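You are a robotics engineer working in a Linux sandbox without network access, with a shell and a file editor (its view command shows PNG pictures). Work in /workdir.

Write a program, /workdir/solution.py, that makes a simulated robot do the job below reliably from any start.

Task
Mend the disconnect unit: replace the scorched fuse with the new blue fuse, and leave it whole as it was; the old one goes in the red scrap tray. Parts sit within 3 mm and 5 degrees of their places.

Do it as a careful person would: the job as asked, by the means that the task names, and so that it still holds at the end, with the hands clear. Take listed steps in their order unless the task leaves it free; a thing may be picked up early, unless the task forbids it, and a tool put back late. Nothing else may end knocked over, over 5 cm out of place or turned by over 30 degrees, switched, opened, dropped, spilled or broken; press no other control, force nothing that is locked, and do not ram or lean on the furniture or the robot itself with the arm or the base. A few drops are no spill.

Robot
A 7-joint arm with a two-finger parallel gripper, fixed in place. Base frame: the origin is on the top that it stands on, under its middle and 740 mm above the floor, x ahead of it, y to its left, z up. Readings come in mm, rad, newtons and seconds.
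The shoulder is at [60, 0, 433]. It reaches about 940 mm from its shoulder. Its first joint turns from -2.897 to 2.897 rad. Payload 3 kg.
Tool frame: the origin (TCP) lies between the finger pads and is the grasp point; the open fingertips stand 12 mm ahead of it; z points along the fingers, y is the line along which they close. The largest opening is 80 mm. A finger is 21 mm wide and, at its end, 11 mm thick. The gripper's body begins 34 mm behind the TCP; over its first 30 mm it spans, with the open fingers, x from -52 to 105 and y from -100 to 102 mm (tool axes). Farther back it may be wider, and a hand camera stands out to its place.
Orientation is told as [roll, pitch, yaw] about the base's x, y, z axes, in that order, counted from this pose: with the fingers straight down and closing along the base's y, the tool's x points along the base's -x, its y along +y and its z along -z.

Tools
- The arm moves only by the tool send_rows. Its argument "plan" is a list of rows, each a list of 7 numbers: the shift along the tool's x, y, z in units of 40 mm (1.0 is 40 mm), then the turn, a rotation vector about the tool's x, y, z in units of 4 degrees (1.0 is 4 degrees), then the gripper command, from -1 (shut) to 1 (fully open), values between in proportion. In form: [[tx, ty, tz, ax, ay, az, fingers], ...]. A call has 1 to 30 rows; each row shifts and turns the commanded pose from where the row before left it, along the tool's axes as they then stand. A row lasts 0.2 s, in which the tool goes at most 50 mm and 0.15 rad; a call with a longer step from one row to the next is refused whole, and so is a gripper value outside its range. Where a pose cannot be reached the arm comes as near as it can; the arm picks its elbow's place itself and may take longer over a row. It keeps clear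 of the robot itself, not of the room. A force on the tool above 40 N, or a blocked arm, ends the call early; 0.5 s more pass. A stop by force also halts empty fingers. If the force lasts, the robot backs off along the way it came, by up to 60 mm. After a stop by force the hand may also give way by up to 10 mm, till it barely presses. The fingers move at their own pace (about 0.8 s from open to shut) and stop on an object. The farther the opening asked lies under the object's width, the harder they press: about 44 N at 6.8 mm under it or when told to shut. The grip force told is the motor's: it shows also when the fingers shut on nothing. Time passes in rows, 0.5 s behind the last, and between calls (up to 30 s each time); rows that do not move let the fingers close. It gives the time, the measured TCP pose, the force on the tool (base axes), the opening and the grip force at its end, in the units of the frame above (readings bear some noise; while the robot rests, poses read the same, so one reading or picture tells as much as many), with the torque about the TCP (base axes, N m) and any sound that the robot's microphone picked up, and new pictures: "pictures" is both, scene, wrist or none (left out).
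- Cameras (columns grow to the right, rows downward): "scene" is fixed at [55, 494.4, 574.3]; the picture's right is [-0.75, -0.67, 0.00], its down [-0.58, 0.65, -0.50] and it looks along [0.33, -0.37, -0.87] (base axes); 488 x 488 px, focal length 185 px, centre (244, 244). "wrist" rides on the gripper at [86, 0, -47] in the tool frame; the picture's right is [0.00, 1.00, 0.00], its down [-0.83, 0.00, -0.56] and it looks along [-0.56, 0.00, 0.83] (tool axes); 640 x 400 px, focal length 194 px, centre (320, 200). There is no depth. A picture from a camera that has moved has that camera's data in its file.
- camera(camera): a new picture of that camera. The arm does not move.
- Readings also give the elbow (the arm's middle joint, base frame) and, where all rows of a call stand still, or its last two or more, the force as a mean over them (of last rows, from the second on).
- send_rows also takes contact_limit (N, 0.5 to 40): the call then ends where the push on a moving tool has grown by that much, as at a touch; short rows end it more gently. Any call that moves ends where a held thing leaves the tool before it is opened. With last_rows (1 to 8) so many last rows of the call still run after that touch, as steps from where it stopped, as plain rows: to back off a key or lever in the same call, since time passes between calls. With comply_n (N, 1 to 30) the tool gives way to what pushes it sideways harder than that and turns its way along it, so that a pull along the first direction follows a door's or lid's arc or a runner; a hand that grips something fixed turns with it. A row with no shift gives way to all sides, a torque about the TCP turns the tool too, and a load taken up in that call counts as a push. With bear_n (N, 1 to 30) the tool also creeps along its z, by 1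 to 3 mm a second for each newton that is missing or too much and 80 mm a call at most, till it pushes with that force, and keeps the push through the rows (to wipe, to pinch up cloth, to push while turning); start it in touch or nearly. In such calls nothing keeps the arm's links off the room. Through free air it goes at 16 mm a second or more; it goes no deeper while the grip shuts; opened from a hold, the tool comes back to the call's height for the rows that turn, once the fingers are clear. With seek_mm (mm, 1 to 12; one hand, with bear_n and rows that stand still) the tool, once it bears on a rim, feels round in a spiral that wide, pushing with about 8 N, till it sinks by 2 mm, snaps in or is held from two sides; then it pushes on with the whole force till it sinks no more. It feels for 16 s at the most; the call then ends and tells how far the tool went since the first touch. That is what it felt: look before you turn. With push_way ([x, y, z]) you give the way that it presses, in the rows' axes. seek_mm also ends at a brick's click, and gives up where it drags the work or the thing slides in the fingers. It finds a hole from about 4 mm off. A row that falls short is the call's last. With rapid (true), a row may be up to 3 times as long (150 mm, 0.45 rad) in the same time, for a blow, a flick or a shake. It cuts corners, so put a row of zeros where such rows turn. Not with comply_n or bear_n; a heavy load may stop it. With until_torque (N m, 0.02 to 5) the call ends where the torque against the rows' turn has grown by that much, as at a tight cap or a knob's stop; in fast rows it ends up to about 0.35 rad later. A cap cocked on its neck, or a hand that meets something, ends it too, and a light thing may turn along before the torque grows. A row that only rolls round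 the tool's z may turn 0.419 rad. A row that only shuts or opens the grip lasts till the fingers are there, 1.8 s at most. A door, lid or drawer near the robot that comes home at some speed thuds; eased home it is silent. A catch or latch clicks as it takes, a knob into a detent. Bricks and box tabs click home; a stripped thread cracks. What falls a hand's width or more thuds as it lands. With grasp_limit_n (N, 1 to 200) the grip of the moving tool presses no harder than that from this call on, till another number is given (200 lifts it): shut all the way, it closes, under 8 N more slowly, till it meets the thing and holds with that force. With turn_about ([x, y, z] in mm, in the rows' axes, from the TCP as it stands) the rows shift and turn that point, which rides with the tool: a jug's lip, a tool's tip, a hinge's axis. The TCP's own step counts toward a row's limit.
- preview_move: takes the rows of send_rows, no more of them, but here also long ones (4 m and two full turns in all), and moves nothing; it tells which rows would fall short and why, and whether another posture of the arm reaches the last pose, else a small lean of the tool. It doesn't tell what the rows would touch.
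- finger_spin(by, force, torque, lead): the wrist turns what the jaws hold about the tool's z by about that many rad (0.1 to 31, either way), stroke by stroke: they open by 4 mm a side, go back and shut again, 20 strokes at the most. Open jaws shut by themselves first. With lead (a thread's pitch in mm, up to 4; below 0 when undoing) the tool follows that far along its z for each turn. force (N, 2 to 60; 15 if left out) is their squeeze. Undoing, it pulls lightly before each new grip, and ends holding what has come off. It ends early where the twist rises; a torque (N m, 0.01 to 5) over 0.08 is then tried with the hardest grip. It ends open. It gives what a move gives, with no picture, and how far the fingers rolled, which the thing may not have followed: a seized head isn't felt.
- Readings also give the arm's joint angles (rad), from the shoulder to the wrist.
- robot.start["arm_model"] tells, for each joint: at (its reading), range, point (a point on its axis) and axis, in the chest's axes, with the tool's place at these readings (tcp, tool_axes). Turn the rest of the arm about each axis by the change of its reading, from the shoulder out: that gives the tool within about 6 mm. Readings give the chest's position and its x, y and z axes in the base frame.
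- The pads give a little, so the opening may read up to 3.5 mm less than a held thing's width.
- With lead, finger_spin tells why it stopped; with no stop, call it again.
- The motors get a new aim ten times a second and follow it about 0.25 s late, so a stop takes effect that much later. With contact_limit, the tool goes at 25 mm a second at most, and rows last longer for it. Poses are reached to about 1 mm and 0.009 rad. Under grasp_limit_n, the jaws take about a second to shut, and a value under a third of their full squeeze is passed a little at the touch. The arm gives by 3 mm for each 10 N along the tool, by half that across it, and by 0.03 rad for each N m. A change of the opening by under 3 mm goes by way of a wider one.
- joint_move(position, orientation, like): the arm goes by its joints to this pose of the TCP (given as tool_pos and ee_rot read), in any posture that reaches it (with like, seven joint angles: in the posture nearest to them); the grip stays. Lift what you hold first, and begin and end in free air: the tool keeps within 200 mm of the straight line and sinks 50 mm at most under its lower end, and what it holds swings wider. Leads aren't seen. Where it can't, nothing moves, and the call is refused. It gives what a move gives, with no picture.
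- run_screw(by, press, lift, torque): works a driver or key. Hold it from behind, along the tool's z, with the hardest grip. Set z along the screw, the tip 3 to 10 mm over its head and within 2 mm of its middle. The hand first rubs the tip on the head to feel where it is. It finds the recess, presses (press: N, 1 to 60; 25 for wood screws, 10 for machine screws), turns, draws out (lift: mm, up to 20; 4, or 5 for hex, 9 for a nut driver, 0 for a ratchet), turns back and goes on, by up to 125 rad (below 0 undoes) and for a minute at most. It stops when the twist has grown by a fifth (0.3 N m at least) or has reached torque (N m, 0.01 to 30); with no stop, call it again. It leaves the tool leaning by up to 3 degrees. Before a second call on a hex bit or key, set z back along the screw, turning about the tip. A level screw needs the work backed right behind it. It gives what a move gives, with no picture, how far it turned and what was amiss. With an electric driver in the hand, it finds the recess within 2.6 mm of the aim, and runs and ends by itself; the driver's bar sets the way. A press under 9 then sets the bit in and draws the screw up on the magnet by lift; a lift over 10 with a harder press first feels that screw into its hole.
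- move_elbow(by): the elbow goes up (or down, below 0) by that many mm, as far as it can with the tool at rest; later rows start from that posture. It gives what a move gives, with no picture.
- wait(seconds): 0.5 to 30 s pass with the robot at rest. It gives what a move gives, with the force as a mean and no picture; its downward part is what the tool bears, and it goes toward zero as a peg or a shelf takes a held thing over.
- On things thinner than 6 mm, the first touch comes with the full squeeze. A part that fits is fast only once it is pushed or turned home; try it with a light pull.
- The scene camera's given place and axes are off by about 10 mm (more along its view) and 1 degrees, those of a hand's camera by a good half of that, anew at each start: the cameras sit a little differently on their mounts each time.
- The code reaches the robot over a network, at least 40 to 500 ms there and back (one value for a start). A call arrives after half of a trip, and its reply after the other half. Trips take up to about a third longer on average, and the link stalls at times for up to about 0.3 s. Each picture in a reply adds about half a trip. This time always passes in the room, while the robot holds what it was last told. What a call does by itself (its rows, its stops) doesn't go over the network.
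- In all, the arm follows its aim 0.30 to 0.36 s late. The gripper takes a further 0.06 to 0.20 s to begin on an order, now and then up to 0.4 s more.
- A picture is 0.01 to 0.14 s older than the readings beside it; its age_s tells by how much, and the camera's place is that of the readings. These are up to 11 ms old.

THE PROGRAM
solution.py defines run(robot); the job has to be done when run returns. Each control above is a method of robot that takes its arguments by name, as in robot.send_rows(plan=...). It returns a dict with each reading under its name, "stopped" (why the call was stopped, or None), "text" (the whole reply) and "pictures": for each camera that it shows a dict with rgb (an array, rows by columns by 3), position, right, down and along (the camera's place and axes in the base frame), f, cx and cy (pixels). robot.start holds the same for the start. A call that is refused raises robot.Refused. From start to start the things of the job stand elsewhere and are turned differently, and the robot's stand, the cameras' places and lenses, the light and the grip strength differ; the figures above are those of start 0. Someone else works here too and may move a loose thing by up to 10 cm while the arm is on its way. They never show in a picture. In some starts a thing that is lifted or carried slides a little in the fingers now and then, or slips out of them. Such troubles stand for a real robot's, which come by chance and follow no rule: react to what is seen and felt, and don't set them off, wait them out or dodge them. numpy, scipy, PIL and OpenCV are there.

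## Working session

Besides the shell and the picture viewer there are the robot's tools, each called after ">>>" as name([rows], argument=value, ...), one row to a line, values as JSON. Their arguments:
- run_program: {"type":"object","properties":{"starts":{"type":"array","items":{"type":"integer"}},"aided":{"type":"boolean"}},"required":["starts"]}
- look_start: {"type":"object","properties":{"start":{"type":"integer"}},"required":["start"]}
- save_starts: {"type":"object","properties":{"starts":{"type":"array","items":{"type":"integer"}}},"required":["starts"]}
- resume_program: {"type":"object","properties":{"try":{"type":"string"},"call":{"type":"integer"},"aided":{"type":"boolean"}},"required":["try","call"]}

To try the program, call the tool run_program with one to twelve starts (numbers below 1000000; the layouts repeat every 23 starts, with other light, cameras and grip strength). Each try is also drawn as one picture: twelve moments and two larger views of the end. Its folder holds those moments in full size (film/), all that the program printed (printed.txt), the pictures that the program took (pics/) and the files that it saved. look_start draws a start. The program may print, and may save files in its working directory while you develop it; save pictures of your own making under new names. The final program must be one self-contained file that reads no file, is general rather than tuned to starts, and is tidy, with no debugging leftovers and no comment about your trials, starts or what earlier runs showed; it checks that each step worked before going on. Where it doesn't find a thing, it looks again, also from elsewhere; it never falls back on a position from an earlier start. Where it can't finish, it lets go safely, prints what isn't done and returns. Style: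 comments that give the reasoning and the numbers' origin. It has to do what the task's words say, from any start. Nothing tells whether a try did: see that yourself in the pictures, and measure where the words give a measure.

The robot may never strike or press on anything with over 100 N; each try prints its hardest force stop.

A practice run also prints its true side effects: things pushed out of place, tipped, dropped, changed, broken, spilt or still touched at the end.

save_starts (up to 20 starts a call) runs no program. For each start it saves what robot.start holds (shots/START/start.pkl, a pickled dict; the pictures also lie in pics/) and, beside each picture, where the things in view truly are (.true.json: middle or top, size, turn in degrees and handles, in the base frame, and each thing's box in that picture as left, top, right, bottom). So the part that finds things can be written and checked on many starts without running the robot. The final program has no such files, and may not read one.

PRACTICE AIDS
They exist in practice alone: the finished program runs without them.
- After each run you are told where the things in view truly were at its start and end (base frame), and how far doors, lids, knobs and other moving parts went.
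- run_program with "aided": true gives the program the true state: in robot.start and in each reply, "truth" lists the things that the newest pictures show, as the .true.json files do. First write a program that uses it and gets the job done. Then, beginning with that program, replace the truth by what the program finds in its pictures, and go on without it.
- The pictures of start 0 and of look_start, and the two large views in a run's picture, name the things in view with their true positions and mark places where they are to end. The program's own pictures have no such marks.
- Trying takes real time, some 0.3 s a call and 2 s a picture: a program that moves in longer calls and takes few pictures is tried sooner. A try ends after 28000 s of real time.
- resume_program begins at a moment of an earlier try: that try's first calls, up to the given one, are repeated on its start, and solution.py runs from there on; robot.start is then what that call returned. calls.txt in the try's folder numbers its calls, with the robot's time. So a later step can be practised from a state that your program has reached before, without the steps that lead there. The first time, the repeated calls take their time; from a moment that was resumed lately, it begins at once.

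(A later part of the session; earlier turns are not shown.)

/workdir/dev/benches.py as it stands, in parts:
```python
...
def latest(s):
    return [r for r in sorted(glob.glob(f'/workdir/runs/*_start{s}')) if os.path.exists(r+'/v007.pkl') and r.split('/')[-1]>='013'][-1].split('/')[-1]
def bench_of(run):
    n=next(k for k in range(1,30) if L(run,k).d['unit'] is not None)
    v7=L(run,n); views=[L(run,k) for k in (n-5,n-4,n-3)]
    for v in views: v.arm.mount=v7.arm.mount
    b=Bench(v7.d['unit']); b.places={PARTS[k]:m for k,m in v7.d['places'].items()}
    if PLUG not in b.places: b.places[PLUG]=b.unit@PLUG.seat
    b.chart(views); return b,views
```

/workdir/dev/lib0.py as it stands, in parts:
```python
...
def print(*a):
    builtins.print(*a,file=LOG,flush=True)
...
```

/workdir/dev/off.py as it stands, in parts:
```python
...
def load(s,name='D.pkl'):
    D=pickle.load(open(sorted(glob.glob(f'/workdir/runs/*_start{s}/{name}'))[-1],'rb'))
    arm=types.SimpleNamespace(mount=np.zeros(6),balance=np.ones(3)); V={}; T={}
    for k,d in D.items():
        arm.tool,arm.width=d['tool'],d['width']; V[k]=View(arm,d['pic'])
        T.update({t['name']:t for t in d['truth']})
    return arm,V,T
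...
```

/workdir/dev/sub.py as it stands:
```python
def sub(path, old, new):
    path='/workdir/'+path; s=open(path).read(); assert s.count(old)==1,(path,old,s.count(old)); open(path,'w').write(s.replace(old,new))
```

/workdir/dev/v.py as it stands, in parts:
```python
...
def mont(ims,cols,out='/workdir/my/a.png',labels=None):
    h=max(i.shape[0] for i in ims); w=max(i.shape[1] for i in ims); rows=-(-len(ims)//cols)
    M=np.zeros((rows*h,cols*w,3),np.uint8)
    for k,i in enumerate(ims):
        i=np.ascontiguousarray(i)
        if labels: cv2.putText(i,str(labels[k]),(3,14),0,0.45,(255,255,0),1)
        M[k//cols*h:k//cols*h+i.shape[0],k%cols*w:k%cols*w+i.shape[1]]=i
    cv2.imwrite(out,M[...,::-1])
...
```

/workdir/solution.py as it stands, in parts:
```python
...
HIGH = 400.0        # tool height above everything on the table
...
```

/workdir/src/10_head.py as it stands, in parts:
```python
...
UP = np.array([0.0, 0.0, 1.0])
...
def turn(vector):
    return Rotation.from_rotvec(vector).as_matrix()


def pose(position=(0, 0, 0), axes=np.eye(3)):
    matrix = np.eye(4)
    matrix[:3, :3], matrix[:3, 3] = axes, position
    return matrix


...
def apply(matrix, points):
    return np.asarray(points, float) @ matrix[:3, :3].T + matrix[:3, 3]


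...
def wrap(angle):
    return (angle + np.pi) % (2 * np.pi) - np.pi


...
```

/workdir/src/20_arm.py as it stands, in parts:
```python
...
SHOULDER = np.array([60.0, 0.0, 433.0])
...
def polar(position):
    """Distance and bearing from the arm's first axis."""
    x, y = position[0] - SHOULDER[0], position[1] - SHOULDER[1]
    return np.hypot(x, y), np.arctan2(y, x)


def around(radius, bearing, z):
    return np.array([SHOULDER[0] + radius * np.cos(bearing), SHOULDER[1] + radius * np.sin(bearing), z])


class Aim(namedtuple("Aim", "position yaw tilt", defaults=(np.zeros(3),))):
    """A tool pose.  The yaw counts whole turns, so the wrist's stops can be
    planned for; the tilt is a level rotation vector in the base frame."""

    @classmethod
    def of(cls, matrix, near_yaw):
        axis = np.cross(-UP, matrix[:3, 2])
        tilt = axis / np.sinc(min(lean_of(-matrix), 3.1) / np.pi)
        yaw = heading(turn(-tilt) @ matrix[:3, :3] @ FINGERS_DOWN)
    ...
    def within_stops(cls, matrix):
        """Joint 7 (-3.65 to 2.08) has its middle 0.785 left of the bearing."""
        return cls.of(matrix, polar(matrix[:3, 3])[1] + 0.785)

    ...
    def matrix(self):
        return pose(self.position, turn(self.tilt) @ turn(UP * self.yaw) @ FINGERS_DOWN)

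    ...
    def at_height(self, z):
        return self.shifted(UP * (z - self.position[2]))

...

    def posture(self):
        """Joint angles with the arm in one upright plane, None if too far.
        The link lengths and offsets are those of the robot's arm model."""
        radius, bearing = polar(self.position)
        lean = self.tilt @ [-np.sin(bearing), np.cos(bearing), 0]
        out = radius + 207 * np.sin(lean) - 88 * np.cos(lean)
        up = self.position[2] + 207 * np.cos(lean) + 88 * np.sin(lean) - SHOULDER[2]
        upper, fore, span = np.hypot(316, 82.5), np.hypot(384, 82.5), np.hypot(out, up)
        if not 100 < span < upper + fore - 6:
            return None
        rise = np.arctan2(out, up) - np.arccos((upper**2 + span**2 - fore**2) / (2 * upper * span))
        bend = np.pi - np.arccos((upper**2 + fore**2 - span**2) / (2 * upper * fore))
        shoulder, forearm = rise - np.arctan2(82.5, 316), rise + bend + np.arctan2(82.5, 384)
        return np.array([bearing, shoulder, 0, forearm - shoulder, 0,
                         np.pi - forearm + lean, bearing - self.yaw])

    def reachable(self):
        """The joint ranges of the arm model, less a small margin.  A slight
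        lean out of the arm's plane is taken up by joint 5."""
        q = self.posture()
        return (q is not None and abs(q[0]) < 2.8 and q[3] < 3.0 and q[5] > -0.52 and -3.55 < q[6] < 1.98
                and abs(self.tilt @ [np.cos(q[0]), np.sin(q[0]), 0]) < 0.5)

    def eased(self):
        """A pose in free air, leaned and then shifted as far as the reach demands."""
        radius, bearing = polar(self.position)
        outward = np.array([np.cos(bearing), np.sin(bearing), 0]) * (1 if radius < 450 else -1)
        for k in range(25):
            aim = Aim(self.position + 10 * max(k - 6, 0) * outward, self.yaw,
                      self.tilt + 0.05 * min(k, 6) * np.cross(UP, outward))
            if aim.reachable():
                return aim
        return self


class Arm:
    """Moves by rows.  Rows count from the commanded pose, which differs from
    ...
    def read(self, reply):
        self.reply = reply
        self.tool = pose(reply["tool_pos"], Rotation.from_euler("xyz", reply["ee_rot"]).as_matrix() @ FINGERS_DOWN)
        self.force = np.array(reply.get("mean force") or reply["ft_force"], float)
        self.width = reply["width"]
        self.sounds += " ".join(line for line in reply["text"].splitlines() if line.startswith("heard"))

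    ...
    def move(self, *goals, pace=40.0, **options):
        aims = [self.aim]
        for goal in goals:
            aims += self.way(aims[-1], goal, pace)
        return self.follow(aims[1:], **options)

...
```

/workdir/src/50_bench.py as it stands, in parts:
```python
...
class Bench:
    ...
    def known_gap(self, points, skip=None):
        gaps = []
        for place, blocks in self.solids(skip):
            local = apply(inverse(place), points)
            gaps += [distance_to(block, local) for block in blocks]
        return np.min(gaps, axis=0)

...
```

```bash
cd /workdir && cat src/60_job.py
```

```text
# ----------------------------------------------------------------------- job

HIGH = 400.0        # tool height above everything on the table
CARRY = 70.0        # height of a carried part's underside, 20 mm over the housing
# Tool positions and turns in the unit's frame from which the table is seen.
SURVEY = ((0, -40, 320, 1.57), (200, 60, 320, 1.57), (40, 60, 320, 0))
CLOSE = ((0, 30, 140, 1.57), (0, 0, 170, 0))
# Where a fallen part lies, seen from the tool, in the three views that locate it.
ROUND = ((0, 0), (80, 65), (80, -65))
SLID = (0, 0.3, 8, 0, 0, 0)     # slack of a part that slides down between flat pads
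# Attitudes to try for a small fallen part, which looks the same from either end, and for the lid.
TUMBLED = Rotation.from_euler("xyz", list(itertools.product(
    range(0, 360, 18), range(-72, 91, 18), range(0, 180, 15))), degrees=True).as_matrix()
ASKEW = Rotation.from_euler("xyz", list(itertools.product(
    (0, -15, 15, -30, 30), (0, -8, 8, -16, 16), range(0, 360, 5))), degrees=True).as_matrix()


def levelled(place, z):
    return flat(*place[:2, 3], z, heading(place))


def within(distance, spot):
    return lambda point: np.linalg.norm(point[:2] - spot[:2]) < distance


class Job:
    def __init__(self, robot):
        self.arm = Arm(robot)
        self.bench = None
        self.held = None        # the part in the fingers,
        self.in_hand = None     # its pose in the tool frame,
        self.grasp = None       # and how it was taken
        self.fallen = {}        # parts that may lie in any way, and where they were last
        self.nudges = itertools.cycle(((1.5, 0), (-1.5, 0), (0, 1.5), (0, -1.5), (3, 0), (-3, 0)))

    # ---- moving

    def move(self, *goals, **options):
        """A move that notices when the held part is gone."""
        arrived = self.arm.move(*goals, **options)
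        if self.held and self.arm.width < 0.4 * width_of(self.grasp):
            part, self.held = self.held, None
            self.fallen[part] = self.arm.position
            raise Mishap(f"the {part.name} slipped out of the fingers")
        return arrived

    def room(self, aim):
        if self.held:       # a part may slide down by several mm on the way
            return self.bench.room(aim, self.arm.width, apply(flat(z=6) @ self.in_hand, self.held.points))
        return self.bench.room(aim, self.arm.opening)

    def route(self, goal):
        """Up, across and down, at the least height that clears everything; None if none does."""
        now = self.arm.aim
        for z in np.arange(max(now.position[2], goal.position[2]), HIGH + 60, 12):
            start, end = now.at_height(z).eased(), goal.at_height(z).eased()
            if all(self.room(aim) > 10 for aim in self.arm.way(start, end, 30)):
                return [b for a, b in ((now, start), (start, end)) if apart(a.matrix, b.matrix) > 0.1
                        and apart(b.matrix, goal.matrix) > 0.1] + [goal]
        return None

    def travel(self, goal, **options):
        """Go by a free route.  A place where the arm is stopped all the same is shunned from then on."""
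        stops = self.route(goal)
        if not stops:
            raise Trouble("there is no free way for the arm")
        if not self.move(*stops, pace=25 if self.held else 40, **options):
            self.bench.bumps.append(self.arm.position)
            self.arm.retreat()
            raise Mishap("the arm was stopped on its way")

    def look_from(self, stands):
        """A view from the first of these poses that is free, or else from here."""
        stand = next((aim for aim in stands if self.room(aim) > 15 and self.route(aim)), None)
        if stand:
            self.travel(stand, settle=2, look=True)
        return self.arm.view()

    def back_out(self):
        """Away along the fingers, slowly while they are beside something."""
        start = self.arm.aim
        self.move(start.back(35).eased(), pace=8)
        self.move(start.back(LOOK).eased(), pace=25, settle=2, look=True)

    def above(self, frame, u, v, z, yaw):
        return Aim.within_stops(frame @ flat(u, v, z, yaw) @ pose(axes=FINGERS_DOWN)).eased()

    # ---- looking

    def is_gone(self, part, place, reach):
        return part.shape.is_gone(self.arm.view(), place, reach, self.bench.solids(skip=part))

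    def find_unit(self):
        """Look out over the table, first the way that the arm points."""
        arm = self.arm
        ahead = polar(arm.position)[1]
        arm.fingers(OPEN)
        for swing in (0, -0.8, 0.8, -1.6, 1.6, -2.4):
            bearing = np.clip(ahead + swing, -1.8, 1.8)     # further round stands the camera's pole
            arm.move(arm.aim.at_height(HIGH), Aim(around(350, bearing, HIGH), bearing), settle=2, look=True)
            if self.calibrate():
                return
            arm.mount = np.zeros(6)
        raise Trouble("the disconnect unit is nowhere to be seen")

    def calibrate(self):
        """Fit the lid's pose and the camera's mount together, to views from
        far and near and with the hand turned.  Each view is first fitted by
        itself, since the earlier ones cannot yet foretell it."""
        arm, views, lid = self.arm, [], None
        z = LID.seat[2, 3]
        for stand in (None,) + SURVEY + CLOSE:
            if stand and not arm.move(self.above(levelled(lid, 0), *stand), settle=2, look=True):
                return False
            view = arm.view()
            where = within(120, lid[:3, 3]) if stand else lambda point: 200 < polar(point)[0] < 850
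            found, support = LID.shape.find([view], z, where, (10, 10, 10, 0.02, 0.02, 0.1))
            if support < 0.6:
                return False
            views.append(view)
            lid = LID.shape.fit(views, lid if stand else levelled(found, z), LEVEL, (2, 2, 1.5),
                                (6, 6, 8, 0.012, 0.012, 0.012), found)
        if LID.shape.support(views, lid) < 0.7:
            return False
        self.bench = Bench(levelled(lid, 0))
        self.bench.update(views[1:1 + len(SURVEY)], (TRAY, NEW_FUSE) + SPARES)
        self.bench.chart(views[1:1 + len(SURVEY)])
        return True

    def survey(self, shift=0):
        """Look at the whole table again."""
        bench = self.bench
        views = [self.look_from(self.above(bench.unit, u + aside, v, z, yaw) for aside in (shift, 0, 60, -60))
                 for u, v, z, yaw in reversed(SURVEY)]
        bench.update(views, {TRAY, NEW_FUSE, LID, PLUG, *SPARES} - bench.seated - {self.held, *self.fallen})
        bench.chart(views)
        return views

    def search(self, part):
        """Make sure that a part's place is known.  A missing one is looked for wherever
        its paint shows, the nearest to its last place first, and then from other sides."""
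        bench = self.bench
        for shift, side in ((0, 0), (-100, np.pi / 2), (100, -np.pi / 2), (0, np.pi)):
            if part in bench.places:
                return
            views = self.survey(shift)
            last = self.fallen.get(part, bench.unit[:3, 3])
            # The last place itself comes after the paint that is within 140 mm of it.
            spots = sorted([last, *filter(bench.is_vacant, part.shape.spots(views))],
                           key=lambda spot: 140 if spot is last else np.linalg.norm((spot - last)[:2]))
            for spot in spots[:4]:
                if part not in bench.places and part is not TRAY and not self.held:
                    self.locate(part, spot, side)
            bench.chart(views)
        if part not in bench.places:
            raise Trouble(f"the {part.name} is nowhere to be seen")

    def locate(self, part, spot, side):
        """Find how a part lies near a spot, from three close views."""
        bench = self.bench
        frames = [flat(*spot[:2], np.clip(spot[2], 20, 70), heading(bench.unit) + side + yaw)
                  for yaw in (0, np.pi / 2, -np.pi / 2, np.pi)]
        views = [self.look_from(self.above(frame, ahead, aside, z, 0) for z in range(125, 350, 30) for frame in frames)
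                 for ahead, aside in ROUND]
        near = within(140, spot)
        place, merit = part.shape.find_fallen(views, lambda point: near(point) and bench.is_vacant(point),
                                              ASKEW if part is LID else TUMBLED)
        if merit > 0.5:
            # If it fits about as well standing on the table, that is how it is.
            standing = part.shape.fit(views, levelled(place, 0))
            bench.places[part] = standing if part.shape.merit(views, standing) > 0.9 * merit else place
            self.fallen.pop(part, None)

    def sight(self, part):
        """Find a part in the present view, near where it should be."""
        believed = self.bench.places.pop(part)
        place, merit = None, 0
        if lean_of(believed) < 0.01:
            place, merit = part.shape.find([self.arm.view()], believed[2, 3], within(160, believed[:3, 3]))
        if merit < (0.3 if part is TRAY else 0.5):
            # One view can only confirm a part that is half hidden or does not stand upright.
            if self.is_gone(part, believed, 3):
                return False
            place = believed
        if part is not LID and place[:3, 0] @ believed[:3, 0] < 0:
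            place = place @ flat(yaw=np.pi)     # all but the lid look the same from either end
        self.bench.places[part] = place
        return True

    def held_as_usual(self):
        """Upright, by the proper grip and deep enough for pressing it home."""
        off = inverse(self.held.usual_hold) @ self.in_hand
        return angle_between(off, np.eye(4)) < 0.06 and abs(off[0, 3]) < 18 and off[2, 3] > -13

    def check_hold(self):
        """Measure how far the part has slid down.  False if it has moved in some other way."""
        if not self.held_as_usual():
            return False
        shape, view = self.held.shape, self.arm.view()
        places = [shape.fit([view], view.tool @ self.in_hand @ flat(z=-slid), SLID, (6, 3, 2)) for slid in (0, 4, 8, 12)]
        supports = [shape.support([view], place, 1.5) for place in places]
        if max(supports) > 0.5:
            self.in_hand[2, 3] = (inverse(view.tool) @ places[np.argmax(supports)])[2, 3]
        return max(supports) > 0.5 and self.held_as_usual()

    # ---- taking

    def grasp_for(self, part):
        for grasp in grasps(self.bench, part, self.bench.places[part]):
            if has_room(self.bench, part, grasp):
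                self.arm.opening = width_of(grasp) + grasp.spare
                return grasp
        raise Trouble(f"there is no room for the fingers at the {part.name}")

    def approach(self, part):
        """Hover just over the part with open fingers.  Someone may have moved a
        loose one, so it is sighted again until it stays where the grasp was planned."""
        bench = self.bench
        loose = part not in bench.seated
        for _ in range(8):
            self.search(part)
            planned = bench.places[part]
            self.travel(aim_of(self.grasp_for(part)).back(LOOK).eased(), settle=2, look=loose)
            if loose and not (self.sight(part) and apart(planned, bench.places[part]) < 10):
                continue
            planned, grasp = bench.places[part], self.grasp_for(part)
            if apart(aim_of(grasp).back(LOOK).eased().matrix, self.arm.aim.matrix) > 20:
                continue
            # The fingertips stop about 8 mm over the part.
            if not self.move(aim_of(grasp).back(28).eased(), pace=15, settle=2, look=loose):
                self.back_out()
                self.survey()
                raise Mishap(f"the hand met something over the {part.name}")
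            if not (loose and self.is_gone(part, planned, 5)):
                return grasp
        raise Trouble(f"the {part.name} can't be located")

    def take(self, part):
        """Grip a part and draw it straight up, slowly while clips may hold it."""
        arm, bench = self.arm, self.bench
        grasp = self.grasp = self.approach(part)
        arrived = self.move(arm.trimmed(aim_of(grasp)), pace=3, contact_limit=8, settle=1)
        if arrived:
            arm.fingers(0)
        place = bench.places.pop(part)
        # The pads give by up to 1 mm; 4 mm tell a fuse's side from its top.
        if not arrived or abs(arm.width + 0.5 - width_of(grasp)) > (5 if part is OLD_FUSE else 2.5) or arm.width < 2:
            self.fallen[part] = place[:3, 3]
            bench.seated.discard(part)
            arm.fingers(width_of(grasp) + grasp.spare)
            self.back_out()
            raise Mishap(f"the fingers missed the {part.name}")
        # The pads turn the part square to themselves and centre it.
        held = squared(inverse(arm.tool) @ place, grasp.axis, np.array([0, 1, 0]), grasp.block.mean(0))
        held[1, 3] -= apply(held, grasp.block.mean(0))[1]
        self.held, self.in_hand = part, held @ flat(yaw=np.pi * (part is not LID and held[1, 1] < -0.9))
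        bench.seated.discard(part)
        # Clips let go at up to 20 N.
        if not self.move(arm.aim.shifted(UP * (part.entry + 6)), pace=2, contact_limit=32):
            self.fallen[part] = place[:3, 3]
            self.release()
            raise Mishap(f"the {part.name} does not come off")
        rise = max(CARRY - part.underside(arm.tool @ self.in_hand), 10)
        self.move(arm.aim.shifted(UP * rise).eased(), pace=12, settle=2, look=True)
        self.check_hold()

    # ---- putting down

    def release(self):
        """Let go, and give the pose in which the part was left."""
        self.arm.relax()
        place, opening, self.held = self.arm.tool @ self.in_hand, self.release_opening(), None
        self.arm.fingers(opening)
        self.back_out()
        return place

    def release_opening(self):
        return width_of(self.grasp) + min(self.grasp.spare, 10 if self.held is OLD_FUSE else 18)

    def set_down(self, aim):
        """Lower the part to an aim and let go.  None, with the part lifted again,
        if it stands on something before; a slide in the fingers accounts for 12 mm."""
        self.move(aim.shifted(UP * 20), pace=12, contact_limit=6) and self.move(aim.shifted(-UP * 4), pace=2, contact_limit=3)
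        if self.arm.position[2] < aim.position[2] + 12:
            return self.release()
        self.move(aim.shifted(UP * CARRY).eased(), pace=10)
        return None

    def park(self):
        """Put the held part on the table, leaving room for the lid and round the blue fuse."""
        part, bench, keep_free = self.held, self.bench, []
        if NEW_FUSE in bench.places:
            keep_free.append((bench.places[NEW_FUSE], box(45, 45, 50)))
        if LID in bench.seated:
            keep_free.append((plan_parking(bench, LID, LID.usual_hold, 32, keep_free)[1], box(120, 70, 50)))
        for _ in range(3):
            aim, lying = plan_parking(bench, part, self.in_hand, self.release_opening(), keep_free)
            self.travel(aim.shifted(UP * CARRY).eased(), settle=2)
            left = self.set_down(aim)
            if left is None:
                keep_free.append((lying, box(30, 30, 50)))
                self.survey()
                continue
            bench.places[part] = part.at_rest(left)
            if lean_of(left) > 0.2 or not self.sight(part):
                self.fallen[part] = bench.places.pop(part, left)[:3, 3]
            return
        raise Trouble(f"the {part.name} can't be put down")

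    def scrap(self):
        """Lay the held fuse in the tray, which someone may have moved."""
        bench = self.bench
        for _ in range(6):
            self.search(TRAY)
            planned = bench.places[TRAY]
            aim = plan_scrapping(bench, self.in_hand, self.release_opening())
            self.travel(aim.back(140).eased(), settle=2, look=True)
            if not (self.sight(TRAY) and apart(planned, bench.places[TRAY]) < 10):
                continue
            self.travel(aim.shifted(UP * CARRY).eased())
            left = self.set_down(aim)
            if left is not None:
                floor = bench.places[TRAY][2, 3] + 4
                bench.places[OLD_FUSE] = flat(z=floor) @ OLD_FUSE.at_rest(left)
                if not self.sight(OLD_FUSE):
                    self.fallen[OLD_FUSE] = left[:3, 3]
                return
            del bench.places[TRAY]
        raise Trouble("the scorched fuse can't be laid in the tray")

    def press(self, aim):
        """Push the held part down till it snaps in.  Clips take up to 15 N; only
        a part that is all but home gets up to 24 N."""
        arm = self.arm
        unloaded = arm.force[2]
        self.move(arm.trimmed(aim).shifted(-UP * 2), pace=1.5, contact_limit=7)
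        self.move(settle=3)
        for _ in range(20):
            short, push = arm.position[2] - aim.position[2], arm.force[2] - unloaded
            if "snap" in arm.sounds or push > (24 if short < 3.5 else 15):
                break
            self.move(arm.aim.shifted(-UP * 1.2), settle=3)
        return "snap" in arm.sounds

    def seat(self):
        """Press the held part into its seat; if it stands on the rim, try just
        beside.  A part that is held badly is parked, to be gripped anew."""
        part, arm, bench = self.held, self.arm, self.bench
        home = bench.unit @ part.seat

        def aim_for(place, above=0.0):
            return Aim.within_stops(flat(z=above) @ place @ inverse(self.in_hand))

        if not self.held_as_usual():
            return self.park()
        self.travel(aim_for(home, max(CARRY - home[2, 3], 30)), settle=2)
        arm.sounds = ""
        for attempt in range(3):
            target = home @ flat(*next(self.nudges) if attempt else ())
            self.move(aim_for(target, part.entry + 12), pace=6, settle=2, look=True, contact_limit=8)
            if not self.check_hold():
                break
            self.move(arm.trimmed(aim_for(target, part.entry + 4)), pace=3, settle=4, contact_limit=8)
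            if self.press(aim_for(target)):
                self.release()
                if self.is_gone(part, home, 2.5):
                    self.fallen[part] = home[:3, 3]
                    raise Mishap(f"the {part.name} is not in its seat")
                bench.places[part] = home
                bench.seated.add(part)
                return
        self.move(aim_for(home, max(CARRY - home[2, 3], 30)), pace=6)
        self.park()

    # ---- the steps

    def shift(self, part, put, done):
        """Take a part and put it somewhere until it is seen to be there."""
        for _ in range(10):
            try:
                if self.held:
                    self.park()
                self.search(part)
                if done(part):
                    return
                self.take(part)
                put()
            except Mishap as mishap:
                print(f"{str(mishap).capitalize()}; trying again.")
        raise Trouble(f"the {part.name} can't be got to its place")

    def is_parked(self, part):
        """Upright on the table."""
        return self.bench.places[part][2, 3] < 1 and lean_of(self.bench.places[part]) < 0.01

    def is_scrapped(self, part):
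        """Inside the tray's walls, and not standing over them by much."""
        self.search(TRAY)
        points = apply(inverse(self.bench.places[TRAY]) @ self.bench.places[part], part.points)
        return (np.abs(points).max(0) < (82, 52, 48)).all()

    def is_seated(self, part):
        return part in self.bench.seated

    def withdraw(self):
        """Put down whatever is still held, and take the hand clear."""
        arm = self.arm
        try:
            if self.held:
                self.park()
        except (Trouble, Mishap):
            if self.held:
                arm.move(arm.aim.at_height(15), pace=5, contact_limit=4)
                self.release()
        arm.move(arm.aim.at_height(max(arm.aim.position[2], 250)).eased())


def run(robot):
    job = Job(robot)
    steps = [("find the unit", job.find_unit),
             ("find the blue fuse", job.search, NEW_FUSE),
             ("pull the service plug", job.shift, PLUG, job.park, job.is_parked),
             ("take the lid off", job.shift, LID, job.park, job.is_parked),
             ("scrap the scorched fuse", job.shift, OLD_FUSE, job.scrap, job.is_scrapped),
             ("fit the blue fuse", job.shift, NEW_FUSE, job.seat, job.is_seated),
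             ("put the lid back", job.shift, LID, job.seat, job.is_seated),
             ("put the service plug back", job.shift, PLUG, job.seat, job.is_seated)]
    try:
        while steps:
            _, action, *arguments = steps[0]
            action(*arguments)
            steps.pop(0)
    except (Trouble, Mishap, robot.Refused) as trouble:
        print(f"Stopped: {trouble}.  Not done: {'; '.join(step[0] for step in steps)}.")
    job.withdraw()
```

```bash
cd /workdir && cat dev/plans.py dev/benches.py dev/sub.py dev/restore.py dev/inject.py dev/wrap.py dev/stat.py; ls runs* -d 2>/dev/null; ls
```

```text
# offline: righting plans on all layouts: plans.py PART ROLL PITCH starts...
exec(open('/workdir/dev/benches.py').read())
import time
part=globals()[sys.argv[1]]; roll,pitch=float(sys.argv[2]),float(sys.argv[3]); rng=np.random.default_rng(0)
for s in map(int,sys.argv[4:]):
    b,views=bench_of(latest(s)); t=time.time()
    keep=[(b.places[NEW_FUSE],box(45,45,50))]
    lid=plan_parking(b,LID,LID.usual_hold,32,keep)[1]
    plug=plan_parking(b,PLUG,PLUG.usual_hold,32,keep+[(lid,box(120,70,50))])[1]
    out=[s]; b.seated-={PLUG}
    if part is NEW_FUSE: b.places[PLUG],b.places[LID]=plug,lid; del b.places[OLD_FUSE]; keep=[]; at=b.places[NEW_FUSE]
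    else: at=plug@flat(yaw=rng.uniform(0,6.28))
    P=at@pose(axes=turn(np.radians((roll,pitch,0)))); P=flat(z=-part.underside(P))@P
    for k in range(4):
        b.places[part]=P
        try:
            g=next(g for g in grasps(b,part,P) if has_room(b,part,g)); ih=inverse(aim_of(g).matrix)@P; del b.places[part]
            aim,P=plan_parking(b,part,ih,width_of(g)+g.spare,keep)
        except (Trouble,StopIteration) as e: out.append(f'| FAIL {e}'); break
        out.append(f"| c{g.cost:.0f} w{width_of(g):.0f} g{np.linalg.norm(aim_of(g).tilt):.2f}{'n' if g.tool[2,0]>0 else 'c'} s{np.linalg.norm(aim.tilt):.2f} >{np.degrees(lean_of(aim.matrix@ih)):.0f} at{dd(b.unit,P)[:2].round()} {time.time()-t:.0f}s")
        if lean_of(P)<0.01: break
    print(*out,flush=True)
exec(open('/workdir/dev/v.py').read())
def latest(s):
    return [r for r in sorted(glob.glob(f'/workdir/runs/*_start{s}')) if os.path.exists(r+'/v007.pkl') and r.split('/')[-1]>='013'][-1].split('/')[-1]
def bench_of(run):
    n=next(k for k in range(1,30) if L(run,k).d['unit'] is not None)
    v7=L(run,n); views=[L(run,k) for k in (n-5,n-4,n-3)]
    for v in views: v.arm.mount=v7.arm.mount
    b=Bench(v7.d['unit']); b.places={PARTS[k]:m for k,m in v7.d['places'].items()}
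    if PLUG not in b.places: b.places[PLUG]=b.unit@PLUG.seat
    b.chart(views); return b,views
def sub(path, old, new):
    path='/workdir/'+path; s=open(path).read(); assert s.count(old)==1,(path,old,s.count(old)); open(path,'w').write(s.replace(old,new))

# ===== restore a job's state from an earlier dev run =====
def restore(robot,runname,n):
    import pickle
    job=Job(robot); load=lambda k:pickle.load(open(f'/workdir/runs/{runname}/v{k:03d}.pkl','rb'))
    d=load(n); job.arm.mount=d['mount']; P={p.name:p for p in (LID,PLUG,TRAY,NEW_FUSE,OLD_FUSE)+SPARES}
    b=job.bench=Bench(d['unit']); first=next(k for k in range(1,30) if load(k)['unit'] is not None); views=[]
    for k in (first-5,first-4,first-3):
        e=load(k); v=View(job.arm,e['pic']); v.tool,v.width=e['tool'],e['width']; views.append(v)
    b.places.update({P[k]:m for k,m in load(first)['places'].items()}); b.chart(views)
    b.places={P[k]:m for k,m in d['places'].items()}
    b.seated={p for p in b.places if p.seat is not None and apart(b.places[p],b.unit@p.seat)<0.01}
    return job

# ===== injected drops =====
_take=Job.take; _INJ=dict(rng=None,n=0)
def _t(self,part):
    if _INJ['rng'] is None:
        _INJ['rng']=np.random.default_rng(int(abs(self.arm.robot.start['tool_pos'][0])*10+abs(self.arm.robot.start['ft_force'][0])*1000)+SALT); _INJ['done']=set()
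    rng=_INJ['rng']; was=part in self.bench.seated; key=(part,was)
    _take(self,part)
    if key in _INJ['done'] or not (was or _ST.get('put')=='seat'): return
    _INJ['done'].add(key)
    if rng.random()>CHANCE.get(part.name,0): return
    arm=self.arm; way=rng.uniform(0,6.28); a=arm.aim
    off=np.r_[rng.normal(0,SPREAD*(0.3 if part is LID else 1),2),0]
    tilt=turn(UP*way)@(rng.uniform(0,0.1 if part is LID else TILT),0,0)
    goal=Aim(a.position+off+UP*rng.uniform(-5,15),a.yaw+rng.normal(0,0.05 if part is LID else 0.15),tilt)
    for k in range(20):
        if self.room(goal)>-4 and self.bench.room(goal,60)>6 and goal.back(45).reachable(): break
        goal=goal.shifted(UP*2)._replace(tilt=goal.tilt*0.8)
    _log('INJECT',part.name,off,np.degrees(goal.tilt),goal.position[2]); self.move(goal,pace=20,settle=1)
    w=arm.width; arm.opening=w+14; arm.follow([],settle=5); arm.move(arm.aim.back(45).eased(),pace=20); arm.opening=0; arm.follow([],settle=4); self.move(settle=1)
Job.take=_t
_shift=Job.shift
def _s(self,part,put,done): _ST['put']='seat' if done.__name__=='is_seated' else 'x'; return _shift(self,part,put,done)
Job.shift=_s

# ===== development wrapper =====
import pickle as _pk, traceback as _tb, time as _tm
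_LOG=open('log.txt','w'); _TRUTH={}; _ST=dict(n=0,calls=0,ind=0,job=None,t=0)
np.set_printoptions(precision=2,suppress=True,linewidth=220)
def _log(*a): print('%6.1f c%-3d'%(_ST['t'],_ST['calls']),' '*_ST['ind'],*a,file=_LOG,flush=True)
_NAMES={'lid':'grey lid','service plug':'orange service plug','scrap tray':'red scrap tray'}
def _d(a,b):
    d=inverse(a)@b; return np.r_[d[:3,3],Rotation.from_matrix(d[:3,:3]).as_rotvec(degrees=True)].round(1)
def _err(part,place):
    t=_TRUTH.get(_NAMES.get(part.name,part.name))
    if t is None or place is None: return ''
    mid=apply(place,part.middle); e=(np.array(t['centre'])-mid)@place[:3,:3]
    return f"truth-est {e.round(1)} yaw {((t['yaw']-np.degrees(heading(place))+90)%180-90):.1f}"+(f" tilt {t['tilt']} vs {np.degrees(lean_of(place)):.0f}" if t['tilt'] or lean_of(place)>0.02 else '')
def _intool(j):
    t=_TRUTH.get(_NAMES.get(j.held.name,j.held.name))
    return t and (apply(inverse(j.arm.tool),t['centre']).round(1),t['tilt'])
_read=Arm.read
def _r(self,reply):
    _read(self,reply); _ST['t']=reply['time']
    if reply is not self.robot.start: _ST['calls']+=1
    if reply.get('pictures') and 'truth' in reply: _TRUTH.clear(); _TRUTH.update({t['name']:t for t in reply['truth']})
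    ex=[l for l in reply['text'].splitlines() if l.startswith('heard') or 'out of reach' in l]
    if reply['stopped'] or ex: _log('!',reply['stopped'] and reply['stopped'][:110],ex,'F',self.force,'w',self.width,'z',self.position[2])
Arm.read=_r
_view=Arm.view
def _v(self):
    v=_view(self); j=_ST['job']
    if _ST.get('seen')==_ST['calls']: return v
    _ST['n']+=1; _ST['seen']=_ST['calls']
    pic=dict(self.reply['pictures']['wrist']); 
    _pk.dump(dict(pic=pic,tool=self.tool,width=self.width,truth=list(_TRUTH.values()),mount=self.mount,held=j.held and j.held.name,in_hand=j.in_hand,unit=j.bench and j.bench.unit,
      places=j.bench and {p.name:m for p,m in j.bench.places.items()}),open('v%03d.pkl'%_ST['n'],'wb'))
    _log('view',_ST['n'],'q5 %.2f'%self.reply['joint angles'][4],'miss',_d(self.aim.matrix,self.tool)); return v
Arm.view=_v
def _trace(cls,name,after=None):
    f=getattr(cls,name)
    def g(self,*a,**k):
        _log(name,*[x.name for x in a if isinstance(x,Part)]); _ST['ind']+=2
        try:
            pre=getattr(self,'in_hand',None); pre=None if pre is None else pre.copy(); r=f(self,*a,**k)
            if after: _log('->',*after(self,r,pre,*a))
            return r
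        except (Mishap,Trouble) as e: _log('EXC',repr(e)); raise
        finally: _ST['ind']-=2
    setattr(cls,name,g)
def _pl(j): return [f"\n            {p.name} {_d(j.bench.unit,m)[[0,1,2,5]]} {_err(p,m)}" for p,m in j.bench.places.items() if p not in j.bench.seated] if j.bench else []
_trace(Job,'calibrate',lambda j,r,pre:[r,j.arm.mount[:3],np.degrees(j.arm.mount[3:]),j.bench and _err(LID,j.bench.places[LID])]+_pl(j))
_trace(Job,'survey',lambda j,r,pre,*a:_pl(j))
_trace(Job,'sight',lambda j,r,pre,p:[r,r and _d(j.bench.unit,j.bench.places[p]),_err(p,j.bench.places.get(p))])
_trace(Job,'check_hold',lambda j,r,pre:[r,'hold',_d(j.held.usual_hold,j.in_hand),_err(j.held,j.arm.tool@j.in_hand),'w',j.arm.width,'T',_intool(j)])
_trace(Job,'press',lambda j,r,pre,aim,*a:[r,'short',(j.arm.position-aim.position).round(1),'F',j.arm.force])
_trace(Job,'set_down',lambda j,r,pre,aim:[r is not None,_d(j.bench.unit,aim.matrix@pose(axes=FINGERS_DOWN)),'lean %.0f'%np.degrees(np.linalg.norm(aim.tilt)),r is not None and 'left at %.0f'%np.degrees(lean_of(r))])
_trace(Job,'locate',lambda j,r,pre,p,spot,side:['at',apply(inverse(j.bench.unit),spot).round(),p in j.bench.places and _d(j.bench.unit,j.bench.places[p]),_err(p,j.bench.places.get(p))])
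_trace(Job,'approach',lambda j,r,pre,p:['cost %.0f'%r.cost,'w',width_of(r),'spare',r.spare,'roll',r.roll,'tool in part',_d(j.bench.places[p],r.tool@pose(axes=FINGERS_DOWN))])
for _n in 'take','park','scrap','seat','release','withdraw': _trace(Job,_n)
_ig=Shape.is_gone
def _g(self,view,place,reach,solids):
    m=self.edges(view,place,reach); r=_ig(self,view,place,reach,solids); _log('gone' if r else 'there',len(m[0]),'of',m[3]); return r
Shape.is_gone=_g
_ff=Shape.find_fallen
def _f(self,*a):
    r=_ff(self,*a); _log('find_fallen support %.2f'%r[1]); return r
Shape.find_fallen=_f
_init=Job.__init__
def _i(self,robot): _ST['job']=self; _init(self,robot)
Job.__init__=_i
_run=run
def run(robot):
    t=_tm.time(); c=_tm.process_time()
    try: _run(robot)
    except Exception: _log(_tb.format_exc()); raise
    _log('end; real %.0f cpu %.0f'%(_tm.time()-t,_tm.process_time()-c))
# compact digest of dev logs: stat.py RUNPREFIX
import sys,glob,re
for run in sorted(glob.glob(f'/workdir/runs/{sys.argv[1]}_*'),key=lambda r:int(r.split('start')[-1])):
    out=[]; cur="-"; T=[]
    def flush():
        if len(T)>1:
            xs=[t[0] for t in T]; zs=[t[1] for t in T]
            if max(xs)-min(xs)>1.9 or max(zs)-min(zs)>1.9: out.append(f'slide {cur}: '+' '.join(f'({x:.0f},{z:.0f},{t})' for x,z,t in T))
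        T.clear()
    for l in open(run+'/log.txt'):
        m=re.search(r'c\d+ +take (.*)',l)
        if m: flush(); cur=m.group(1)
        m=re.search(r"T \(array\(\[ *(\S+), +(\S+), +(\S+) *\]\), (\d+)",l)
        if m: T.append((float(m.group(1)),float(m.group(3)),int(m.group(4))))
        if 'left the tool' in l: out.append(f'DROP {cur} at '+l[:12]+l[l.rindex('w '):].strip())
        elif 'passed its limit' in l or 'out of reach' in l: out.append('STOP '+l[:12]+cur)
        elif 'EXC' in l and (not out or l.split('EXC')[1].strip()[:60] not in out[-1]): out.append(l[:12]+l.split('EXC')[1].strip()[:60])
        elif 'INJECT' in l or 'blocked' in l or ('left at' in l and 'lean 0 ' not in l and 'lean 1 ' not in l) or 'find_fallen' in l or '-> at' in l or ('-> cost' in l and 'cost 0 ' not in l and 'cost 1 ' not in l and 'cost 2 ' not in l and 'cost 3 ' not in l): out.append(l[:12]+re.sub(' +',' ',l[12:].strip())[:150])
        elif '-> False' in l: out.append(l[:12]+cur+l.split('->')[1].rstrip()[:70])
    flush(); print(run[-11:],l.strip()[:50]); [print('    ',o) for o in out]
runs
__pycache__
build.sh
dev
my
pics
runs
shots
solution.py
src
start0
```

```bash
cd /workdir && cat dev/v.py && ls runs | tr '\n' ' ' | cut -c1-2500 && python - <<'E'
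import pickle
s=pickle.load(open('/workdir/shots/0/start.pkl','rb'))
import pprint; pprint.pprint(s['arm_model'],width=200)
E
```

```text
# helpers for v###.pkl views of dev runs
import pickle,glob,sys,os,numpy as np,cv2
exec(''.join(open(f).read() for f in sorted(glob.glob('/workdir/src/[1-8]*.py'))))
np.set_printoptions(precision=2,suppress=True,linewidth=200)
class A: pass
PARTS={p.name:p for p in (LID,PLUG,TRAY,NEW_FUSE,OLD_FUSE)+SPARES}
NAMES={'lid':'grey lid','service plug':'orange service plug','scrap tray':'red scrap tray'}
def lv(path):
    d=pickle.load(open(path,'rb')); a=A(); a.tool,a.width,a.mount=d['tool'],d['width'],d['mount']
    v=View(a,d['pic']); v.d=d; v.path=path; return v
def L(run,n): return lv(f'/workdir/runs/{run}/v{n:03d}.pkl')
def tr(v,part):
    for t in v.d['truth']:
        if t['name']==NAMES.get(part.name,part.name): return t
def dd(a,b):
    d=inverse(a)@b; return np.r_[d[:3,3],Rotation.from_matrix(d[:3,:3]).as_rotvec(degrees=True)].round(1)
def crop(v,box=(220,130,420,330),s=3,over=()):
    x0,y0,x1,y1=box
    im=cv2.resize(v.rgb.astype(np.uint8)[y0:y1,x0:x1],None,fx=s,fy=s,interpolation=cv2.INTER_CUBIC)
    for shape,place,col in over:
        idx=shape.outline(v,place)
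        for p in (v.pixels(apply(place,shape.points[idx]))-(x0,y0))*s: cv2.circle(im,(int(p[0]),int(p[1])),1,col,-1)
    return im
def mont(ims,cols,out='/workdir/my/a.png',labels=None):
    h=max(i.shape[0] for i in ims); w=max(i.shape[1] for i in ims); rows=-(-len(ims)//cols)
    M=np.zeros((rows*h,cols*w,3),np.uint8)
    for k,i in enumerate(ims):
        i=np.ascontiguousarray(i)
        if labels: cv2.putText(i,str(labels[k]),(3,14),0,0.45,(255,255,0),1)
        M[k//cols*h:k//cols*h+i.shape[0],k%cols*w:k%cols*w+i.shape[1]]=i
    cv2.imwrite(out,M[...,::-1])
def wire(im,v,place,blocks,box_,s,col):
    for b in blocks:
        c=corners(b); px=(v.pixels(apply(place,c))-np.array(box_[:2]))*s
        for i in range(8):
            for j in range(i):
                if (c[i]!=c[j]).sum()==1: cv2.line(im,tuple(px[i].round().astype(int).tolist()),tuple(px[j].round().astype(int).tolist()),col,1)
002_start1 004_start17 005_start17 006_start17 007_start17 008_start17 009_start17 010_start17 011_start0 011_start1 011_start10 011_start11 011_start2 011_start3 011_start4 011_start5 011_start6 011_start7 011_start8 011_start9 012_start12 012_start13 012_start14 012_start15 012_start16 012_start17 012_start18 012_start19 012_start20 012_start21 012_start22 013_start0 014_start1 014_start2 014_start3 014_start4 014_start5 014_start6 014_start7 014_start8 015_start10 015_start11 015_start12 015_start13 015_start14 015_start15 015_start16 015_start17 015_start18 015_start19 015_start20 015_start9 016_start1 016_start11 016_start17 016_start18 016_start3 016_start4 016_start6 016_start9 017_start0 017_start10 017_start2 017_start5 017_start7 017_start8 018_start8 019_start4 020_start4 021_start4 
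{'at': [0.74508, -0.11659, 0.05952, 2.58012, 0.011, 0.67789, 0.7957],
 'axis': [[0.0, 0.0, 1.0], [-0.678, 0.7351, 0.0], [-0.0854, -0.0788, 0.9932], [-0.7203, 0.6936, -0.0069], [0.4389, 0.448, -0.7789], [-0.7143, 0.6998, 0.0], [0.0, 0.0, -1.0]],
 'point': [[60.0, 0.0, 0.0], [60.0, 0.0, 0.0], [33.0, -24.9, 313.9], [89.8, 34.2, 323.5], [302.6, 252.7, 76.1], [302.6, 252.7, 76.1], [364.2, 315.6, -30.9]],
 'range': [[-2.86234, 2.86234], [-1.72788, 1.72788], [-2.86234, 2.86234], [0.10472, 3.03687], [-2.86234, 2.86234], [-0.57596, 3.12414], [-3.64774, 2.07694]],
 'slides': [False, False, False, False, False, False, False],
 'tcp': [364.2, 315.6, -130.9],
 'tool_axes': [[-1.0, 0.0001, 0.0], [0.0001, 1.0, 0.0], [0.0, 0.0, -1.0]]}
```

```bash
cd /workdir && export OMP_NUM_THREADS=1 && python - <<'E'
exec(open('/workdir/dev/sub.py').read())
sub('dev/benches.py',"r.split('/')[-1]>='013'","'013'<=r.split('/')[-1]<'018'")
E
cat > dev/maps.py <<'E'
exec(open('/workdir/dev/benches.py').read())
ims=[];S=list(map(int,sys.argv[1:]))
for s in S:
    b,views=bench_of(latest(s)); cells=apply(b.unit,b.GRID)
    im=np.zeros(cells.shape[:2]+(3,),np.uint8); im[b.bare_within>0]=(190,180,150)
    r=polar(np.moveaxis(cells,-1,0))[0]
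    im[b.leaflet_within==0]=(120,120,255); im[b.known_gap(cells+UP*3)<0]=(60,60,60); im[b.strange_within==0]=(255,0,255)
    for R in (270,550,770): im[np.abs(r-R)<2.5]=(0,160,0)
    ims.append(np.ascontiguousarray(im.transpose(1,0,2)[::-1]))
mont(ims,4,labels=S)
E
python dev/maps.py $(seq 0 20)
```

```text
(no output)
```

View /workdir/my/a.png

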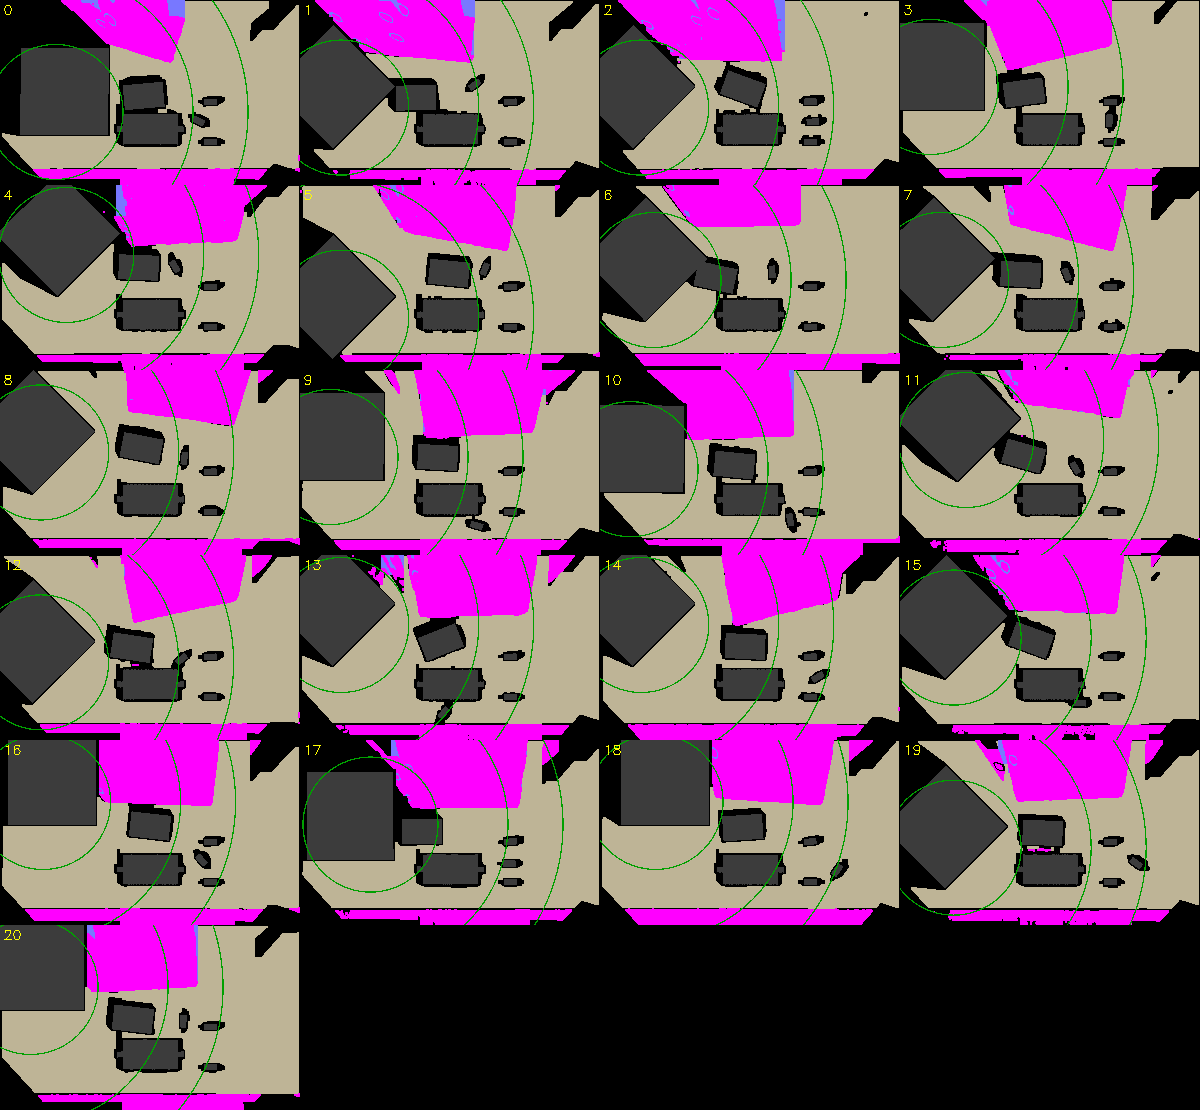

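```bash
cd /workdir && export OMP_NUM_THREADS=1 && cp -r src /tmp/src_v3 && python - <<'E'
exec(open('/workdir/dev/sub.py').read())
s=open('src/20_arm.py').read()
a=s.index('    def posture(self):'); b=s.index('    def eased(self):')
s=s[:a]+'''    def posture(self):
        """Where the arm lies with its elbow on top, None if it is too short.
        The link lengths and offsets are those of the robot's arm model."""
        _, closing, fingers = self.matrix[:3, :3].T
        upper, fore = np.hypot(316, 82.5), np.hypot(384, 82.5)
        wrist, hinge = self.position - 207 * fingers, None
        for _ in range(4):      # the wrist's place and its hinge depend on each other
            out, bearing = polar(wrist)
            across = np.array([-np.sin(bearing), np.cos(bearing), 0])
            # A slight lean sideways is taken up by the elbow, a strong one turns the hinge.
            hinge = across if hinge is None or abs(fingers @ across) < 0.3 else cross(forearm, fingers)
            offset = unit_vector(cross(fingers, hinge))
            wrist = self.position - 207 * fingers - 88 * offset
            (out, bearing), up = polar(wrist), wrist[2] - SHOULDER[2]
            span = np.hypot(out, up)
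            rise = np.arctan2(out, up) - np.arccos(min((upper**2 + span**2 - fore**2) / (2 * upper * span), 1))
            bend = np.arccos(np.clip((span**2 - upper**2 - fore**2) / (2 * upper * fore), -1, 1))
            slope = rise + bend + np.arctan2(82.5, 384)
            forearm = around(np.sin(slope), bearing, np.cos(slope)) - around(0, 0, 0)
        if span > upper + fore - 6:
            return None
        hinge = cross(offset, fingers)
        roll = np.arctan2(cross(hinge, closing) @ fingers, hinge @ closing)
        return Posture(bearing, slope - rise + np.arctan2(82.5, 316),
                       np.arctan2(cross(forearm, fingers) @ hinge, forearm @ fingers),
                       bearing - self.yaw + wrap(roll - bearing + self.yaw),
                       around(upper * np.sin(rise), bearing, SHOULDER[2] + upper * np.cos(rise)), wrist)

    def reachable(self):
        """The joint ranges of the arm model, less a small margin."""
        arm = self.posture()
        return bool(arm) and abs(arm.joint1) < 2.8 and arm.joint4 < 3.0 and arm.joint6 > -0.52 and -3.55 < arm.joint7 < 1.98

'''+s[b:]
s=s.replace('''class Aim(namedtuple(''','''Posture = namedtuple("Posture", "joint1 joint4 joint6 joint7 elbow wrist")


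class Aim(namedtuple(''')
open('src/20_arm.py','w').write(s)
sub('src/10_head.py','''def pose(position''','''def cross(a, b):
    return np.array([a[1] * b[2] - a[2] * b[1], a[2] * b[0] - a[0] * b[2], a[0] * b[1] - a[1] * b[0]])


def unit_vector(vector):
    return vector / np.sqrt(vector @ vector)


def pose(position''')
E
cat src/[1-8]*.py > solution.py; cat >> solution.py <<'E'

def run(robot):
    np.set_printoptions(precision=2,suppress=True,linewidth=200)
    arm=Arm(robot); b=polar(arm.position)[1]
    arm.move(arm.aim.at_height(HIGH))
    for r,z in ((380,280),(560,280)):
      for side in (1,-1):
        for az in (0,0.8,1.57,2.1,-0.8,-1.57,-2.1):
            # narrow side (1) or camera side (-1) down; az 0: fingers point inward
            yaw=b+az+(np.pi if side<0 else 0); base=Aim.within_stops(Aim(around(r,b,z),yaw).matrix)
            lean=1.0 if side>0 else 0.7
            aim=base._replace(tilt=turn(UP*(b+az))@(0,lean,0))
            p=aim.posture(); 
            if not (base.reachable() and aim.reachable()): print(r,side,az,'model: no',p and np.array(p[:4])); continue
            arm.move(base); ok=arm.move(aim,settle=2); q=np.array(arm.reply['joint angles'])
            print(r,side,az,ok,'model',np.array(p[:4]),'true',q[[0,3,5,6]],'q3 q5',q[[2,4]],'elbow off',np.linalg.norm(np.array(arm.reply['elbow'])-p.elbow).round())
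            arm.move(base)
E
```

```text
(no output)
```

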